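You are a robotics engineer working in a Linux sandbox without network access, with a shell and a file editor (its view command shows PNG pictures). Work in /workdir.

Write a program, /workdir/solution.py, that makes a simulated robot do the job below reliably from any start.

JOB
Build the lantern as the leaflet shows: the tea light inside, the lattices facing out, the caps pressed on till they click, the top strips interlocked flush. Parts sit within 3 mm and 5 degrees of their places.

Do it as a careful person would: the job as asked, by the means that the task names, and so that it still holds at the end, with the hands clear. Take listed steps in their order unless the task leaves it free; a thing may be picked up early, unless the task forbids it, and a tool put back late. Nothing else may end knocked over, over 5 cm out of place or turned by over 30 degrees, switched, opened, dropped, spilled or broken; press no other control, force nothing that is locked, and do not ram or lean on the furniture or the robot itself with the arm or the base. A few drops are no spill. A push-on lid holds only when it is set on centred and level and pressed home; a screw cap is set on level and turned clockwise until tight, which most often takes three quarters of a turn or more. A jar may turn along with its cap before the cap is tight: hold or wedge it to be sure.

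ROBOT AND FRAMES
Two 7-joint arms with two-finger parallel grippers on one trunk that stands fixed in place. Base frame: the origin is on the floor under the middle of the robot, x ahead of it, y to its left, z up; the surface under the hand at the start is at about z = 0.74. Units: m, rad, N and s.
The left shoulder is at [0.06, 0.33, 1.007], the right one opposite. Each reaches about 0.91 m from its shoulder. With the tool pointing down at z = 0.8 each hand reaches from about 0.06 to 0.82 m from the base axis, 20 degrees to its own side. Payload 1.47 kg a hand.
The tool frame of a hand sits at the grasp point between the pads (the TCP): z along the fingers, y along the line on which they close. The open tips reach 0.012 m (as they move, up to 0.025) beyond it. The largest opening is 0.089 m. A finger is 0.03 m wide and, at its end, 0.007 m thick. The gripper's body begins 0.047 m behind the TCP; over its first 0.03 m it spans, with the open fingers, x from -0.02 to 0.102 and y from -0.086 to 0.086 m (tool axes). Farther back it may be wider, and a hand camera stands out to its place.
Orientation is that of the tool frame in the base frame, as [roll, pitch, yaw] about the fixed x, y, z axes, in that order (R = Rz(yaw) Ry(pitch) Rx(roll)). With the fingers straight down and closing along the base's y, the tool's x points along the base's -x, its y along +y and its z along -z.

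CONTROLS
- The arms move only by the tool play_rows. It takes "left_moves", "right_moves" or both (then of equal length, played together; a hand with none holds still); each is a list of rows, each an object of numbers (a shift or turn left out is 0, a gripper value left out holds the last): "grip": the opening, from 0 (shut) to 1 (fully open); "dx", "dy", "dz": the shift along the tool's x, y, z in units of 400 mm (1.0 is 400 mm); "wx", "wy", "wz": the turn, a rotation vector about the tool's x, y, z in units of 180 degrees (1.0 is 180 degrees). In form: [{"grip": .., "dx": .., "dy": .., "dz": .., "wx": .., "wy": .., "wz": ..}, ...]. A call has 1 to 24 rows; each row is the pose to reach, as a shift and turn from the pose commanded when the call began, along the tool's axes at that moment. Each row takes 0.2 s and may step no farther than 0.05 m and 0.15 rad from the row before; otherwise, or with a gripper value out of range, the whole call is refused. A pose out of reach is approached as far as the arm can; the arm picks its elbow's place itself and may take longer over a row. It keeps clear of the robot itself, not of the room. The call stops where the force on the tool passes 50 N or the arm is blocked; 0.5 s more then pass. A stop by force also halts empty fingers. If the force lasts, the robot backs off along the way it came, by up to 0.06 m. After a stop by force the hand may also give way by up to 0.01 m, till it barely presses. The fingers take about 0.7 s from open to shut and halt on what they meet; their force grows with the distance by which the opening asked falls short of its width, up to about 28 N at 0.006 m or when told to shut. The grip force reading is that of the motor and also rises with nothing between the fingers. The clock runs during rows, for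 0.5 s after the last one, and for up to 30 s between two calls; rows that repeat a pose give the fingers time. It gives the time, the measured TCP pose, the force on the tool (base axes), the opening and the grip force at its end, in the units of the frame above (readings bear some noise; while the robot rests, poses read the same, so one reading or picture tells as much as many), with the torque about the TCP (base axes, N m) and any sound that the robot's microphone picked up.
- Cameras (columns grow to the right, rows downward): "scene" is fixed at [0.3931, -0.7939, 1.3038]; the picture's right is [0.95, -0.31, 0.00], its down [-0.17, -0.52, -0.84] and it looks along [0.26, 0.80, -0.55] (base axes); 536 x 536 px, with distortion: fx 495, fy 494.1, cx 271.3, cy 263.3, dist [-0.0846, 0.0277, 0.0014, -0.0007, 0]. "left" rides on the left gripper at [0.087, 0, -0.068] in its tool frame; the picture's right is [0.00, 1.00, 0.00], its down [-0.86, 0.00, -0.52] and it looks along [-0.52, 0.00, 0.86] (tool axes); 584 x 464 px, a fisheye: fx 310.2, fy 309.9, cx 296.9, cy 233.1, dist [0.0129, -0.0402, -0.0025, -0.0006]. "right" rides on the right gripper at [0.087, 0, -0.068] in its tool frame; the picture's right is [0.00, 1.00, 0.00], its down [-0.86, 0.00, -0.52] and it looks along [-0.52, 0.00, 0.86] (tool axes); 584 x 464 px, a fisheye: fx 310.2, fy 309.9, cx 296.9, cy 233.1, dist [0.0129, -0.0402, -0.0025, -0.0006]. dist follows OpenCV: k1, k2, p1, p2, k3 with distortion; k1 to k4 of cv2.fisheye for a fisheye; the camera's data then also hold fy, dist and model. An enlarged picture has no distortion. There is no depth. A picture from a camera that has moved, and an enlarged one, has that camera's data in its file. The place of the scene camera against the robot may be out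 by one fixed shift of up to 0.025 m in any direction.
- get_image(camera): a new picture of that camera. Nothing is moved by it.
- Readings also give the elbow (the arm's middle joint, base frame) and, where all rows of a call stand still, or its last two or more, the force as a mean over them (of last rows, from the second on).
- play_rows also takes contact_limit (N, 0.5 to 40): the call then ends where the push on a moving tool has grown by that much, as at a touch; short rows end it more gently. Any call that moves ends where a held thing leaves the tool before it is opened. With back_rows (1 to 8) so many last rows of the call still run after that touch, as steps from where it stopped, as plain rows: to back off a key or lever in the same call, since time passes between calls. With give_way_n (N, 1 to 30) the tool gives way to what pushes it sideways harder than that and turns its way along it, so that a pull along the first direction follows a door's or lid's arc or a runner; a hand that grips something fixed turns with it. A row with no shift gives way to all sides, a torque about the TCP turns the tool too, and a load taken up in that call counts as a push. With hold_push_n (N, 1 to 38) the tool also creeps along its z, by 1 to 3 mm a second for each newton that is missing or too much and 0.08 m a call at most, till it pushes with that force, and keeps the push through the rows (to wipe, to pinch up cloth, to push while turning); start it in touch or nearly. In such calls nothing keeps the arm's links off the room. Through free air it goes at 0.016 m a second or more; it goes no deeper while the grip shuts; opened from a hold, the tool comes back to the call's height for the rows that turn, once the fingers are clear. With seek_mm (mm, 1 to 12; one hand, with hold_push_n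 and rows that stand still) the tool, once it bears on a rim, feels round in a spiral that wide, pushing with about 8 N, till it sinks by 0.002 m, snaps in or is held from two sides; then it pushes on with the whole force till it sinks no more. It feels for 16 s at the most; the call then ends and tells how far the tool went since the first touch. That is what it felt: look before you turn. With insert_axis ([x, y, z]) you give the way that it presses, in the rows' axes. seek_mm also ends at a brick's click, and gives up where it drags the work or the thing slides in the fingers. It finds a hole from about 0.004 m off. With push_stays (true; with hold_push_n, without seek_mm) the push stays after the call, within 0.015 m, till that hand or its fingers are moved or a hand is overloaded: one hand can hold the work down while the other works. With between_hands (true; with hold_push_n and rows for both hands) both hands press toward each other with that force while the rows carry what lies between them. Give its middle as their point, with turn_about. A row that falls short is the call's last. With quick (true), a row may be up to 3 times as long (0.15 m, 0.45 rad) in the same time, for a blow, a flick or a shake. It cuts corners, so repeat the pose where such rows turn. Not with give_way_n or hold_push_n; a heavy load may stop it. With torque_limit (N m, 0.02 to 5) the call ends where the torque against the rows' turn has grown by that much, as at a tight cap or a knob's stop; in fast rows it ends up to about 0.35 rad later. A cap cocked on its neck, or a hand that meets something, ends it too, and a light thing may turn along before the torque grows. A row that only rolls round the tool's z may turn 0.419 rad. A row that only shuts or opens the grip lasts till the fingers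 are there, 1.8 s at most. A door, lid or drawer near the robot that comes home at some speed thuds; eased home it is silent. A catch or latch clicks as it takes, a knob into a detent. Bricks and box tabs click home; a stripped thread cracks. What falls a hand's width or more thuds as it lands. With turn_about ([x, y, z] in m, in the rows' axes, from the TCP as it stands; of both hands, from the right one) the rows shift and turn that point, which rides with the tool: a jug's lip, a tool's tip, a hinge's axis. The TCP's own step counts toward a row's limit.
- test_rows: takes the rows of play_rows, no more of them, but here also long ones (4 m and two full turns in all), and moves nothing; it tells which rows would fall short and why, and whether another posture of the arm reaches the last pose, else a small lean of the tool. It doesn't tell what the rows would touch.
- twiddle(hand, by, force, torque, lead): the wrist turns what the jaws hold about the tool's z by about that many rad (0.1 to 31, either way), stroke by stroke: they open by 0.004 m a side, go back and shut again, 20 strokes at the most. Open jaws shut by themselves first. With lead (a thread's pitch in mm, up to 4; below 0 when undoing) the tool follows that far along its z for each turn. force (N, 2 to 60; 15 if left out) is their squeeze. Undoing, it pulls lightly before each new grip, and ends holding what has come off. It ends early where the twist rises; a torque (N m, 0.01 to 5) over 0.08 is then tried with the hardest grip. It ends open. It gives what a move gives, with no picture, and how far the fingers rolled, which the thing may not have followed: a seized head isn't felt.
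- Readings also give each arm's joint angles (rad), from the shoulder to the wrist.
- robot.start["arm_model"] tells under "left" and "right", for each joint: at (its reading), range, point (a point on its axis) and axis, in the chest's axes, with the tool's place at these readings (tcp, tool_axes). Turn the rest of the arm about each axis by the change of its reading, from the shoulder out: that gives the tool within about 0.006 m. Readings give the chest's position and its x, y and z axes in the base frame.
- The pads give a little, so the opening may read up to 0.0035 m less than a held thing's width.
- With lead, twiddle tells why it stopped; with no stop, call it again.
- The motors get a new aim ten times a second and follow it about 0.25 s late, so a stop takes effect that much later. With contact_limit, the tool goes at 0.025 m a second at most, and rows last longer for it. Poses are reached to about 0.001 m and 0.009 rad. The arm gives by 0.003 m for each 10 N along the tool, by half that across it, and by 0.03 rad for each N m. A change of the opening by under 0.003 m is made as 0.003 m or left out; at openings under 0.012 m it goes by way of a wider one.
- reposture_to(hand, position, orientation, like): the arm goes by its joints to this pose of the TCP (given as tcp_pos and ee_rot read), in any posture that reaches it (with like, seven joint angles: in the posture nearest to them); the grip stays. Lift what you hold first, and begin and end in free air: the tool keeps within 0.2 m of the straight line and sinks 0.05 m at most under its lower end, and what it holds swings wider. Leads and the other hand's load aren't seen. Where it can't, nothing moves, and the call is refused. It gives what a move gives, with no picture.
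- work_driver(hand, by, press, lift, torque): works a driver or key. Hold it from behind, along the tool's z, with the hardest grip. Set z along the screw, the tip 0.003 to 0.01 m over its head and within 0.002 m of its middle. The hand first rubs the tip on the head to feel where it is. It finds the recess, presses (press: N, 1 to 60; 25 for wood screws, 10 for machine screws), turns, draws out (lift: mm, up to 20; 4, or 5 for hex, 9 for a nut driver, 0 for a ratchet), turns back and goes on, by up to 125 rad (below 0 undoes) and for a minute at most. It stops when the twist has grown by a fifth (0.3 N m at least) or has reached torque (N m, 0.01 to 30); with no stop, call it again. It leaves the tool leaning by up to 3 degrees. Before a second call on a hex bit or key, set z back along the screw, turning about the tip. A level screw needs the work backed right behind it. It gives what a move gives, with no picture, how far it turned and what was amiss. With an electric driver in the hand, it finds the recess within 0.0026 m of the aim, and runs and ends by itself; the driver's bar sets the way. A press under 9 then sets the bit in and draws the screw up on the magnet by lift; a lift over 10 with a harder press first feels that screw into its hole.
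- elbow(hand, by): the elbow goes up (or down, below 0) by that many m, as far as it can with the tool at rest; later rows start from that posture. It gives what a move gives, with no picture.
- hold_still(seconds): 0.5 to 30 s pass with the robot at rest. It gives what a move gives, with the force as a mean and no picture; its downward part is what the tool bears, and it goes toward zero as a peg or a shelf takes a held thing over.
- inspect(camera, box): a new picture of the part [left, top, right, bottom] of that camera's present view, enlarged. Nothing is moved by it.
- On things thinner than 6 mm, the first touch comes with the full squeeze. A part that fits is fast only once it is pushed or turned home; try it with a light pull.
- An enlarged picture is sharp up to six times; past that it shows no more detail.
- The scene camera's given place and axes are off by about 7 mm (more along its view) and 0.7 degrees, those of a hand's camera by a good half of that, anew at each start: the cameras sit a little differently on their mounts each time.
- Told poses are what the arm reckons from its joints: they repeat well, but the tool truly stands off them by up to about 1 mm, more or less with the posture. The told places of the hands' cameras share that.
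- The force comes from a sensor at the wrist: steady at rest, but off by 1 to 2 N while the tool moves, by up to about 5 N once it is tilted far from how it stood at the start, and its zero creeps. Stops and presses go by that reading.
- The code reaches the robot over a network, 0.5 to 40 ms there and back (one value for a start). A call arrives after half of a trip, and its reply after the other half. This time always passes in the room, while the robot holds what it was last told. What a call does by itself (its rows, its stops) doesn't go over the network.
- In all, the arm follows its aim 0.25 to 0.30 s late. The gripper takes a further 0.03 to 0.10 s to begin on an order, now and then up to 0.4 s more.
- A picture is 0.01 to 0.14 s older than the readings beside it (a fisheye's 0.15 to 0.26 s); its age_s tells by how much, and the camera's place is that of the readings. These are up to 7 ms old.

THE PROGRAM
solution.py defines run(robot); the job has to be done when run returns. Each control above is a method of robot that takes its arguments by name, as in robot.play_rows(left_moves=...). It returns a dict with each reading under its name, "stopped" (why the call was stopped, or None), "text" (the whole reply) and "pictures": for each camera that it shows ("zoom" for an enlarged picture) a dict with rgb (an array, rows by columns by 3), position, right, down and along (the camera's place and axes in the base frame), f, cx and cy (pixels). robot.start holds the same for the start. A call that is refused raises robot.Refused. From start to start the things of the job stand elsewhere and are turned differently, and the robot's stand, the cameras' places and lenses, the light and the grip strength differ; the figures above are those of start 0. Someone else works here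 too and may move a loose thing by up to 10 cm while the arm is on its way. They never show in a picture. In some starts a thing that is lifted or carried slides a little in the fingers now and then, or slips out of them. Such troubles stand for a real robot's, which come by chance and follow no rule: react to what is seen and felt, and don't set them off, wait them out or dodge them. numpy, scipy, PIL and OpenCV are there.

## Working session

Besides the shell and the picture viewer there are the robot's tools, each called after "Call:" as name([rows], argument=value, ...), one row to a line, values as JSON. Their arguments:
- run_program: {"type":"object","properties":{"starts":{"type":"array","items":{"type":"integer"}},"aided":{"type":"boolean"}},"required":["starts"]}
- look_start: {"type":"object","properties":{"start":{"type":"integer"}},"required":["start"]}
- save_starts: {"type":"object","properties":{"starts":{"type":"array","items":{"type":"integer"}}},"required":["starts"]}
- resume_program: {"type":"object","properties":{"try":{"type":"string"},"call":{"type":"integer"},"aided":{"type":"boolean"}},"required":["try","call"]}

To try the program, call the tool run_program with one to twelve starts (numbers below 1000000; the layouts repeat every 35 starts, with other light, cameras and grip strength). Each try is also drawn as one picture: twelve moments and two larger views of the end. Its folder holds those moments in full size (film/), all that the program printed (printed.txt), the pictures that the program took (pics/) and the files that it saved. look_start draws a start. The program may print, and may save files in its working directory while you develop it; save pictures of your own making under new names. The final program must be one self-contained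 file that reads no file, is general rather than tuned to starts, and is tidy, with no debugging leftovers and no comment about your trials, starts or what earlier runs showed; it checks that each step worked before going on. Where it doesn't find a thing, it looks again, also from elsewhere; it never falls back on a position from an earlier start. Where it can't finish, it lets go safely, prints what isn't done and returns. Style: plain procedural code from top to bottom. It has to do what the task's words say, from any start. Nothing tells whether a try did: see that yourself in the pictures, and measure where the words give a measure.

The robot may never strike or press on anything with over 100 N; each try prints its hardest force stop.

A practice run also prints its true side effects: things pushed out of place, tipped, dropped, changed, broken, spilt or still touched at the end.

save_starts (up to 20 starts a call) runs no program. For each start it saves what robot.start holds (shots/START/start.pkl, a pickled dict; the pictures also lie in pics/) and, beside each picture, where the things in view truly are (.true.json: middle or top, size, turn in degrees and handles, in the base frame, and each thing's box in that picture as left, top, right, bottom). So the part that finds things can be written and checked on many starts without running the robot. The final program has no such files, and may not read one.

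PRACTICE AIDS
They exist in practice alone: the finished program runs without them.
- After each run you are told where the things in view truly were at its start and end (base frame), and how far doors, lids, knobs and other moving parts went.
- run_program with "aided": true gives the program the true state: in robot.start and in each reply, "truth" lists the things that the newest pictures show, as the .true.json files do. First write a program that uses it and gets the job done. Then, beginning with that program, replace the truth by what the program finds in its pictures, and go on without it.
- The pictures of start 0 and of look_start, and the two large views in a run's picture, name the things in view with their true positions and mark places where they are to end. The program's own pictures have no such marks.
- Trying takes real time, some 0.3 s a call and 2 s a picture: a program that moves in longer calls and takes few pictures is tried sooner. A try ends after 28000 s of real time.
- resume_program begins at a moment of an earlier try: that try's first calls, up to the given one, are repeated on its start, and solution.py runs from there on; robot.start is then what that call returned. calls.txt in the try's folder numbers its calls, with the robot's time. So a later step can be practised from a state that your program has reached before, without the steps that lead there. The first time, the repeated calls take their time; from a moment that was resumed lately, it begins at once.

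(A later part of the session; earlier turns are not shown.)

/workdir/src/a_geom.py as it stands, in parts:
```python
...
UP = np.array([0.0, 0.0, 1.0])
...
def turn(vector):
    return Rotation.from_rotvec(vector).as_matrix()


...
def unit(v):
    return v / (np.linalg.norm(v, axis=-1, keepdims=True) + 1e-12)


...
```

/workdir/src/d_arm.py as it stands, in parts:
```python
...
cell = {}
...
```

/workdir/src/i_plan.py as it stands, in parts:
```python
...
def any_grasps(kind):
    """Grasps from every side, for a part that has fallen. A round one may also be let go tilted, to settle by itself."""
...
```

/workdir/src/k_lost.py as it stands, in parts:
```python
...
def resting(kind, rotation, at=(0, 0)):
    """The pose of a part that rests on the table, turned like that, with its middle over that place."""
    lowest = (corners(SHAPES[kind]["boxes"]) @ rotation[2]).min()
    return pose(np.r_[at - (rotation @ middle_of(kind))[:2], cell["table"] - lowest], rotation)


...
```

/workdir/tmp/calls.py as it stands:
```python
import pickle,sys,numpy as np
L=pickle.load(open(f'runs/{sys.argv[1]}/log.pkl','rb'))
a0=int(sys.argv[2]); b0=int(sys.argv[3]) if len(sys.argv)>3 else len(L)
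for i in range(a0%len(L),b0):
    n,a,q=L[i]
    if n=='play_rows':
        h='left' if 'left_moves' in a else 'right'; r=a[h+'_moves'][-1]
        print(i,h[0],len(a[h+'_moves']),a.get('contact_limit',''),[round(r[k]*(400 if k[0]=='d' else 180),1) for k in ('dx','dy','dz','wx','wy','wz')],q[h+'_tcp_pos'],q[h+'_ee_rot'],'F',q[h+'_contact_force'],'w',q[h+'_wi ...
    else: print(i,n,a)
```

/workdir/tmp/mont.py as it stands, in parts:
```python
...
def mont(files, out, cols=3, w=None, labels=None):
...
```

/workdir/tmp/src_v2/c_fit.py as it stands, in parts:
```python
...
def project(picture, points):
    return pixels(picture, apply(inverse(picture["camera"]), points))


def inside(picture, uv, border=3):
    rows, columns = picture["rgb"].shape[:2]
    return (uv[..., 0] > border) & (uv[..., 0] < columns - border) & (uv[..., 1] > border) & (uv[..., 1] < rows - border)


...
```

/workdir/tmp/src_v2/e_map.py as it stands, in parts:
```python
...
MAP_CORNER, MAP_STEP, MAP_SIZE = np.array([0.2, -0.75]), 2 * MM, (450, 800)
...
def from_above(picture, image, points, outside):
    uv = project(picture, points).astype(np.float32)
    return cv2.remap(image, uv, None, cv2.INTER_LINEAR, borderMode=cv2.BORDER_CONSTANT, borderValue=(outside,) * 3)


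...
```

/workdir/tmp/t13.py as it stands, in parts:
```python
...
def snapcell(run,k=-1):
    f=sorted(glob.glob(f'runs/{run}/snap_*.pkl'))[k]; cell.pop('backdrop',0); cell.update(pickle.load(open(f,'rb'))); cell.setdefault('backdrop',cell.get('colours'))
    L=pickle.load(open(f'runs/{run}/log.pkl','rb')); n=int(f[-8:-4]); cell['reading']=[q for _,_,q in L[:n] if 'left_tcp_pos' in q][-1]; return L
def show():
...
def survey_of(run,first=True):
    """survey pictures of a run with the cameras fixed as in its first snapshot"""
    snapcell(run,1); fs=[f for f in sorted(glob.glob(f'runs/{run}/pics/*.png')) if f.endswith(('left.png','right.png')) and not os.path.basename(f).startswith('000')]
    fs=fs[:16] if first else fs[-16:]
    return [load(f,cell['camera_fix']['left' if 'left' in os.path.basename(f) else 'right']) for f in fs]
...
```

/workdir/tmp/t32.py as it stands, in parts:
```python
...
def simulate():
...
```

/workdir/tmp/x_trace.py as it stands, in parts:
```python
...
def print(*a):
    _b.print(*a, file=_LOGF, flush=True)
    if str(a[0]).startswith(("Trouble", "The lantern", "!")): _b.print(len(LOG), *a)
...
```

```bash
cd /workdir && python3 tmp/calls.py 029_start55 414 436 | cut -c1-260 | tail -16; python3 tmp/calls.py 029_start40 314 345 | cut -c1-170 | tail -26
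```

```text
420 l 1  [-0.6, -6.9, 0.4, 0.0, 0.0, 0.0] [0.393, 0.4327, 0.7733] [3.142, -0.007, -0.003] F [0.9, -1.6, 6.7] w 0.0709  
421 l 1  [-0.1, -7.0, 0.3, 0.0, 0.0, 0.0] [0.3924, 0.4399, 0.7732] [3.142, -0.007, -0.003] F [-0.4, -0.5, 7.4] w 0.0706  
422 l 1  [-0.0, -7.0, 0.1, 0.0, 0.0, 0.0] [0.3936, 0.4466, 0.7734] [3.142, -0.007, -0.003] F [0.8, -1.8, 7.3] w 0.0709  
423 l 1  [0.0, -7.0, 0.1, 0.0, 0.0, 0.0] [0.3929, 0.4532, 0.7734] [3.142, -0.007, -0.003] F [-0.1, -2.1, 7.4] w 0.0709  
424 l 1  [0.1, -7.0, 0.1, 0.0, 0.0, 0.0] [0.3929, 0.4613, 0.7735] [3.142, -0.007, -0.003] F [-0.1, -0.4, 7.6] w 0.0706  
425 l 1  [0.9, -6.9, 0.1, 0.0, 0.0, 0.0] [0.394, 0.4682, 0.7732] [-3.14, -0.004, 0.002] F [-0.3, -0.3, 8.1] w 0.0709  
426 l 1  [2.1, -6.6, -0.0, 0.0, 0.0, 0.0] [0.3965, 0.4745, 0.7747] [-3.14, -0.007, 0.002] F [0.6, -0.5, 6.4] w 0.067  
427 l 1  [2.1, -6.6, 0.4, 0.0, 0.0, 0.0] [0.3979, 0.4821, 0.7744] [3.142, -0.01, 0.005] F [-0.2, 1.1, 6.1] w 0.067  
428 l 1  [1.1, -6.9, 0.4, 0.0, 0.0, 0.0] [0.3988, 0.4887, 0.7727] [3.142, -0.005, 0.0] F [-3.4, -0.3, 13.5] w 0.0724  
429 l 1  [1.8, -6.7, -1.4, 0.0, 0.0, 0.0] [0.3981, 0.489, 0.7732] [3.135, -0.004, 0.002] F [0.5, 0.0, 0.7] w 0.0709  ['stopped in row 1 (left hand): the held thing left the tool; the commanded pose is now the measured one']
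430 l 5  [0.2, 0.3, -40.0, 0.0, 0.0, 0.0] [0.3988, 0.4891, 0.8141] [3.137, -0.005, 0.0] F [0.5, 0.0, 0.4] w 0.0709  
431 l 5  [66.3, 15.9, -83.7, 11.8, 1.3, -14.8] [0.4648, 0.4734, 0.8982] [-2.944, -0.054, 0.253] F [0.3, -0.4, 0.4] w 0.0889  
432 inspect {'camera': 'left', 'box': [145, 31, 524, 411]}
433 l 8  [-36.5, -97.2, 30.8, -40.8, 14.3, -2.6] [0.4047, 0.5625, 0.8846] [2.609, -0.286, 0.342] F [0.6, -0.5, 0.9] w 0.0889  
434 inspect {'camera': 'left', 'box': [99, 25, 484, 410]}
435 l 24  [-33.5, 67.4, 12.0, 35.3, 32.7, -116.4] [0.3894, 0.4891, 0.8986] [3.0, -0.068, 2.442] F [0.4, -0.5, 0.9] w 0.0889  
319 r 6 5 [-0.0, -0.0, 30.0, 0.0, 0.0, 0.0] [0.7054, -0.2475, 0.7688] [-3.142, 0.0, 1.419] F [-0.1, 0.3, 0.7] w 0.0216  
320 r 1  [0.0, 0.0, 0.0, 0.0, 0.0, 0.0] [0.7047, -0.2476, 0.7693] [3.142, 0.0, 1.421] F [0.4, 0.0, 2.1] w 0.0079  
321 r 3 10 [0.0, 0.0, -10.0, 0.0, 0.0, 0.0] [0.7045, -0.2472, 0.7783] [-3.14, 0.0, 1.421] F [-0.1, 0.6, -0.1] w 0.0079  
322 r 24  [-19.0, -244.8, -2.0, 0.0, -0.0, 126.4] [0.4599, -0.2294, 0.7796] [-3.138, 0.0, -0.786] F [-0.3, 0.3, 0.1] w 0.0079  
323 inspect {'camera': 'right', 'box': [160, 133, 431, 404]}
324 r 2  [-0.5, -1.4, -0.8, -0.3, 0.1, 0.0] [0.4606, -0.228, 0.781] [3.136, -0.001, -0.786] F [-0.2, 0.4, 0.1] w 0.0079  
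325 r 4 3 [-0.0, -0.1, 18.0, 0.0, 0.0, 0.0] [0.4609, -0.228, 0.7692] [3.136, -0.001, -0.786] F [-0.4, 0.3, 0.5] w 0.0079  ["stopped in row 4 (right hand): the force on th
326 r 1  [0.0, 0.0, 0.0, 0.0, 0.0, 0.0] [0.4609, -0.228, 0.7692] [3.136, -0.001, -0.786] F [-0.4, 0.3, 0.4] w 0.0221  
327 r 5  [0.0, -0.1, -40.0, 0.0, 0.0, 0.0] [0.4605, -0.2271, 0.8094] [3.136, -0.001, -0.786] F [-0.2, 0.3, -0.1] w 0.0223  
328 r 8  [98.0, -247.3, 1.6, 0.2, -0.2, 44.9] [0.7049, -0.1229, 0.8056] [3.136, 0.0, -1.572] F [-0.2, 0.2, 0.1] w 0.0703  
329 hold_still {'seconds': 0.5}
330 r 14 3 [0.0, -0.1, 40.0, 0.0, 0.0, 0.0] [0.7052, -0.1227, 0.7789] [3.138, 0.0, -1.572] F [-0.2, 0.2, 0.7] w 0.0703  ["stopped in row 11 (right hand): the force on the
331 r 1  [-0.0, -0.0, 1.3, 0.1, 0.0, -0.0] [0.7054, -0.1227, 0.7788] [3.14, 0.001, -1.573] F [-0.7, -0.1, 2.3] w 0.0703  
332 r 1  [0.0, 0.0, 1.3, 0.0, 0.0, 0.0] [0.7056, -0.1227, 0.7786] [3.14, 0.001, -1.573] F [-1.2, -0.6, 3.6] w 0.0708  
333 r 1  [0.0, 0.0, 1.0, 0.0, 0.0, 0.0] [0.7061, -0.123, 0.779] [-3.14, 0.001, -1.573] F [-1.4, -0.9, 6.4] w 0.0701  
334 r 1  [6.6, -1.2, 0.2, 0.0, 0.0, 0.0] [0.7076, -0.13, 0.7779] [-3.14, 0.001, -1.573] F [0.0, -0.7, 4.8] w 0.0701  
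335 r 1  [6.7, -0.3, 0.7, 0.0, 0.0, 0.0] [0.7075, -0.137, 0.7772] [-3.14, 0.001, -1.573] F [0.5, -0.4, 3.8] w 0.0701  
336 r 1  [0.0, 0.0, 0.9, 0.0, 0.0, 0.0] [0.7076, -0.137, 0.7771] [3.142, 0.001, -1.573] F [-1.1, -1.4, 5.5] w 0.0701  
337 r 1  [6.7, -0.0, 0.5, 0.0, 0.0, 0.0] [0.7078, -0.1427, 0.7762] [-3.14, 0.003, -1.573] F [-0.1, -0.3, 5.0] w 0.0701  
338 r 1  [6.7, -0.0, 0.6, 0.0, 0.0, 0.0] [0.7071, -0.1473, 0.7756] [-3.14, 0.005, -1.571] F [-0.4, 2.3, 5.2] w 0.0701  
339 r 1  [6.7, -0.0, 0.6, 0.0, 0.0, 0.0] [0.7073, -0.1557, 0.7745] [3.141, 0.003, -1.573] F [-0.2, 1.8, 4.7] w 0.0701  
340 r 1  [6.7, 0.0, 0.7, 0.0, 0.0, 0.0] [0.707, -0.1624, 0.773] [3.141, 0.003, -1.573] F [-1.4, 1.7, 5.4] w 0.0701  
341 r 1  [6.7, 0.0, 0.5, 0.0, 0.0, 0.0] [0.7067, -0.1694, 0.7723] [3.141, 0.003, -1.573] F [-0.8, 1.8, 4.8] w 0.0701  
342 r 1  [6.7, 0.0, 0.7, 0.0, 0.0, 0.0] [0.707, -0.1773, 0.771] [-3.142, 0.002, -1.573] F [0.4, 1.0, 3.6] w 0.0701  
343 r 1  [0.0, 0.0, 1.0, 0.0, 0.0, 0.0] [0.7069, -0.1773, 0.7709] [-3.14, 0.002, -1.573] F [-0.3, 0.4, 5.1] w 0.0701  
344 r 1  [6.7, 0.2, 0.6, 0.0, 0.0, 0.5] [0.7063, -0.184, 0.769] [3.141, 0.002, -1.581] F [-0.6, 0.3, 2.6] w 0.0701  
```

```bash
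cd /workdir && ls runs/029_start50/snap_* | tail -2; tail -3 runs/029_start50/trace.txt; tail -5 runs/029_start50/printed.txt; ls runs/029_start50 | grep -v "^ov_\|^snap"; tail -3 runs/029_start50/calls.txt
```

```text
runs/029_start50/snap_0447.pkl
runs/029_start50/snap_0457.pkl
    #85 cap m=0.99 [-0.  0.  0.  0.  0. -0.]
    #86 cap m=0.99 [-0.  0.  0.  0.  0. -0.]
found cap 0.99 [0.3667, -0.1154, 0.7504] [-0.88 -0.48  0.  ] False
162 Trouble: the panel is not in the fingers
324 ! dropped frame 4 21 [0.42 0.53 0.99]
324 Trouble: the frame is not in the fingers
457 ! dropped cap 5 18 [ 0.36 -0.08  0.99]
457 Trouble: the cap is not in the fingers
calls.txt
film
film.png
pics
printed.txt
solution.py
trace.txt
505 1073.8 s play_rows
506 1078.6 s play_rows
507 1078.7 s inspect
```

```bash
cd /workdir && cat > tmp/t35.py <<'EOF'
exec(open('tmp/t32.py').read().split("if __name__")[0])
import resource, cProfile, pstats
snapcell('029_start50',-1)
PART=[p for p in cell['parts'] if p.get('lost')][0]; PART['lost']=False
print(len(any_grasps('cap')), len(any_grasps('panel')), len(any_grasps('light')), len(any_grasps('lower strip')), len(any_grasps('post')))
up=unit(np.array([-0.88,-0.48,0])); 
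for yaw in (0.3,2.0):
    a=np.cross(up,UP); R=np.array([a,np.cross(up,a),up]); R=turn(UP*yaw)@R
    PART['pose']=resting('cap',R,np.array([0.3667,-0.1154])); PART.pop('seat',0); t=time.time(); simulate(); print(time.time()-t, resource.getrusage(0).ru_maxrss/1e3,'MB')
EOF
timeout 500 python3 tmp/t35.py
```

```text
Traceback (most recent call last):
  File "/workdir/tmp/t35.py", line 3, in <module>
    snapcell('029_start50',-1)
    ~~~~~~~~^^^^^^^^^^^^^^^^^^
  File "<string>", line 5, in snapcell
FileNotFoundError: [Errno 2] No such file or directory: 'runs/029_start50/log.pkl'
```

```bash
cd /workdir && sed -i "s/L=pickle.load(open(f'runs\/{run}\/log.pkl','rb')); n=/L=pickle.load(open(f'runs\/{run}\/log.pkl','rb')) if os.path.exists(f'runs\/{run}\/log.pkl') else [(0,0,{'left_tcp_pos':0})]; n=/" tmp/t13.py && timeout 500 python3 tmp/t35.py
```

```text
51840 7400 47088 12732 8356Traceback (most recent call last):
  File "/workdir/tmp/t35.py", line 9, in <module>
    PART['pose']=resting('cap',R,np.array([0.3667,-0.1154])); PART.pop('seat',0); t=time.time(); simulate(); print(time.time()-t, resource.getrusage(0).ru_maxrss/1e3,'MB')
                                                                                                 ~~~~~~~~^^
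  File "<string>", line 20, in simulate
  File "/workdir/src/j_work.py", line 359, in fit_next
    return raise_panel(loose[0], onward) if kind == "panel" else drag_clear(loose[0])
                                                                 ~~~~~~~~~~^^^^^^^^^^
  File "/workdir/src/l_right.py", line 172, in drag_clear
    found = plan_drag(part, slide_way(kind, start, goals[k], *search))
  File "/workdir/src/l_right.py", line 126, in plan_drag
    found = first_workable(options, width, others)
  File "/workdir/src/j_work.py", line 370, in first_workable
    rated.append((cost - 0.3 * min(comfort, 0.5) + 0.03 * np.linalg.norm(poses[0] - tool(hand)), hand, poses))
                                                                                    ~~~~^^^^^^
  File "/workdir/src/d_arm.py", line 31, in tool
    return pose(reading[hand + "_tcp_pos"], Rotation.from_euler("xyz", reading[hand + "_ee_rot"]).as_matrix())
                                                                       ~~~~~~~^^^^^^^^^^^^^^^^^^
KeyError: 'left_ee_rot'
```

```bash
cd /workdir && sed -i "s/\[(0,0,{'left_tcp_pos':0})\]/pickle.load(open('runs\/029_start48\/log.pkl','rb'))/" tmp/t13.py && python3 - <<'EOF'
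import pickle,numpy as np
EOF
grep -n "cap m=" runs/029_start50/trace.txt | tail -1; timeout 550 python3 tmp/t35.py
```

```text
338:    #86 cap m=0.99 [-0.  0.  0.  0.  0. -0.]
51840 7400 47088 12732 8356
DRAG right 0.0 13 [ 0.3  -0.07] 0 lean -1.0
   t 36.4
ASIDE cap right [0.34 0.01 0.74] [0. 0. 1.] cost 0.52 pick z -0.5 put z -1.0
DIRECT left -0.0 fallen
37.247302770614624 883.48 MB
DRAG right 0.0 11 [ 0.3  -0.11] 0 lean -1.0
ASIDE cap right [ 0.34 -0.01  0.74] [0. 0. 1.] cost 0.69 pick z -0.98 put z -0.57
DIRECT left -0.0 fallen
2.6006078720092773 883.48 MB
```

```bash
cd /workdir && cp -r src tmp/src_v3 && cat tmp/ed.py && grep -n "racks\|above_table\|on_table\|head_up\|standing(" src/*.py | cut -c1-190
```

```text
def sub(p,a,b):
    p='/workdir/'+p; s=open(p).read(); assert s.count(a)==1,(p,a,s.count(a)); open(p,'w').write(s.replace(a,b))
def cut(p,a,b,new):
    p='/workdir/'+p; s=open(p).read(); i=s.index(a); j=s.index(b,i) if b else len(s); open(p,'w').write(s[:i]+new+s[j:])
d,f,g,h,i,j='src/d_arm.py','src/f_find.py','src/g_move.py','src/h_look.py','src/i_plan.py','src/j_work.py'
src/f_find.py:89:    """Find the kit's parts, the boxes of all else that stands on the table, and those of the racks among them."""
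src/f_find.py:94:    fixtures, parts, racks = take_strangers(occupied, pictures), [], []
src/f_find.py:100:            racks += placed(found[kind + " rack"], [box(-length, length, -width, width, 0, 17)])
src/f_find.py:105:    return [dict(kind=kind, pose=T) for kind, T in parts if T is not None], racks + fixtures, racks
src/h_look.py:58:    cell["parts"], cell["fixtures"], cell["racks"] = find_things(pictures)
src/i_plan.py:148:def above_table(poses, width):
src/i_plan.py:158:    usable = (picks[:, 2, 2] < -0.45) & above_table(picks, choices[0]["thickness"])
src/i_plan.py:164:    usable = above_table(puts[t, g], choices[0]["thickness"])
src/j_work.py:239:def on_table(points, margin):
src/j_work.py:254:    spots = spots[on_table(corners(boxes) @ spots[:, :3, :3].transpose(0, 2, 1) + spots[:, None, :3, 3], margin / 2).all(axis=1)]
src/j_work.py:303:def standing(kind):
src/j_work.py:431:    costs += 10 * ~on_table(corners(solid(the_base())) + shifts[:, None], 0.015).all(axis=1) * (length > 0)
src/j_work.py:451:        set_aside(part, plan_aside(part, standing(part["kind"]), passage))
src/j_work.py:456:            set_aside(part, plan_aside(part, standing(part["kind"]), passage))
src/k_lost.py:25:    labels = on_table(eye + depth[..., None] * rays, 0).astype(int)
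src/k_lost.py:105:    signs = evidence(part["kind"], pictures, points) * on_table(points, 0)
src/k_lost.py:211:def head_up(T):
src/k_lost.py:240:        T = head_up(T)
src/l_right.py:27:    for k in np.flatnonzero((picks[:, 2, 2] < -0.45) & above_table(picks, choices[0]["thickness"])):
src/l_right.py:43:    chosen = plan_aside(part, standing(kind), onward=onward) if upright(part) else None
src/l_right.py:46:        chosen = plan_aside(part, standing(kind), onward=onward, choices=choices)
src/l_right.py:186:    """The places at the racks' sides where a panel that lies flat like that might be tipped up, the handiest first:
src/l_right.py:189:    for (rack, half), k in itertools.product(cell["racks"], range(4)):
src/l_right.py:212:        if gaps([np.eye(4)], sweep, others[1:])[0] < (0 if there else 0.004) or not on_table(corners(sweep), 0.002).all():
src/l_right.py:219:        if not tipper or not (onward if length > 0.1 else stand_up)(dict(panel, pose=head_up(stood)), others):
src/l_right.py:225:            chosen = plan_aside(blocking[0], standing(blocking[0]["kind"]), placed(np.eye(4), needed, 0.015))
```

```bash
cd /workdir && cat > tmp/t36.py <<'EOF'
exec(open('tmp/t13.py').read())
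ims=[]
for run in ('029_start55','029_start48','029_start42','029_start40'):
    pics=survey_of(run)
    xs=[MAP_CORNER[0]+MAP_STEP*np.flatnonzero(cell['area'][:,int((y-MAP_CORNER[1])/MAP_STEP)])[0] for y in (-0.3,0,0.3,0.55)]
    yl=MAP_CORNER[1]+MAP_STEP*np.flatnonzero(cell['area'][150])[-1]
    print(run,np.round(xs,3),yl)
    for y,x0 in ((0.55,xs[3]),(-0.3,xs[0])):
        P=np.dstack([*np.meshgrid(np.arange(x0+0.03,x0-0.03,-0.00025),np.arange(y+0.04,y-0.04,-0.00025),indexing='ij'),np.full((240,320),cell['table'])][:3]) if 0 else None
        X,Y=np.meshgrid(x0+0.03-0.00025*np.arange(240),y+0.04-0.00025*np.arange(320),indexing='ij'); P=np.dstack([X,Y,np.full(X.shape,cell['table'])])
        c=[p for p in pics if inside(p,project(p,P[120,160]),30)]
        p=min(c,key=lambda p:np.linalg.norm(p['camera'][:3,3]-P[120,160]))
        im=np.ascontiguousarray(from_above(p,p['rgb'],P,0)); 
        for k in range(-2,3): cv2.line(im,(0,120+40*k),(40 if k else 320,120+40*k),(255,0,0))
        ims.append(im)
mont(ims,'tmp/m.png',4)
EOF
timeout 300 python3 tmp/t36.py
```

```text
029_start55 [0.36 0.36 0.36 0.36] 0.6819999999999999
029_start48 [0.36 0.36 0.35 0.36] 0.6320000000000001
029_start42 [0.41 0.41 0.41 0.41] 0.6320000000000001
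029_start40 [0.41 0.41 0.41 0.41] 0.5840000000000001
```

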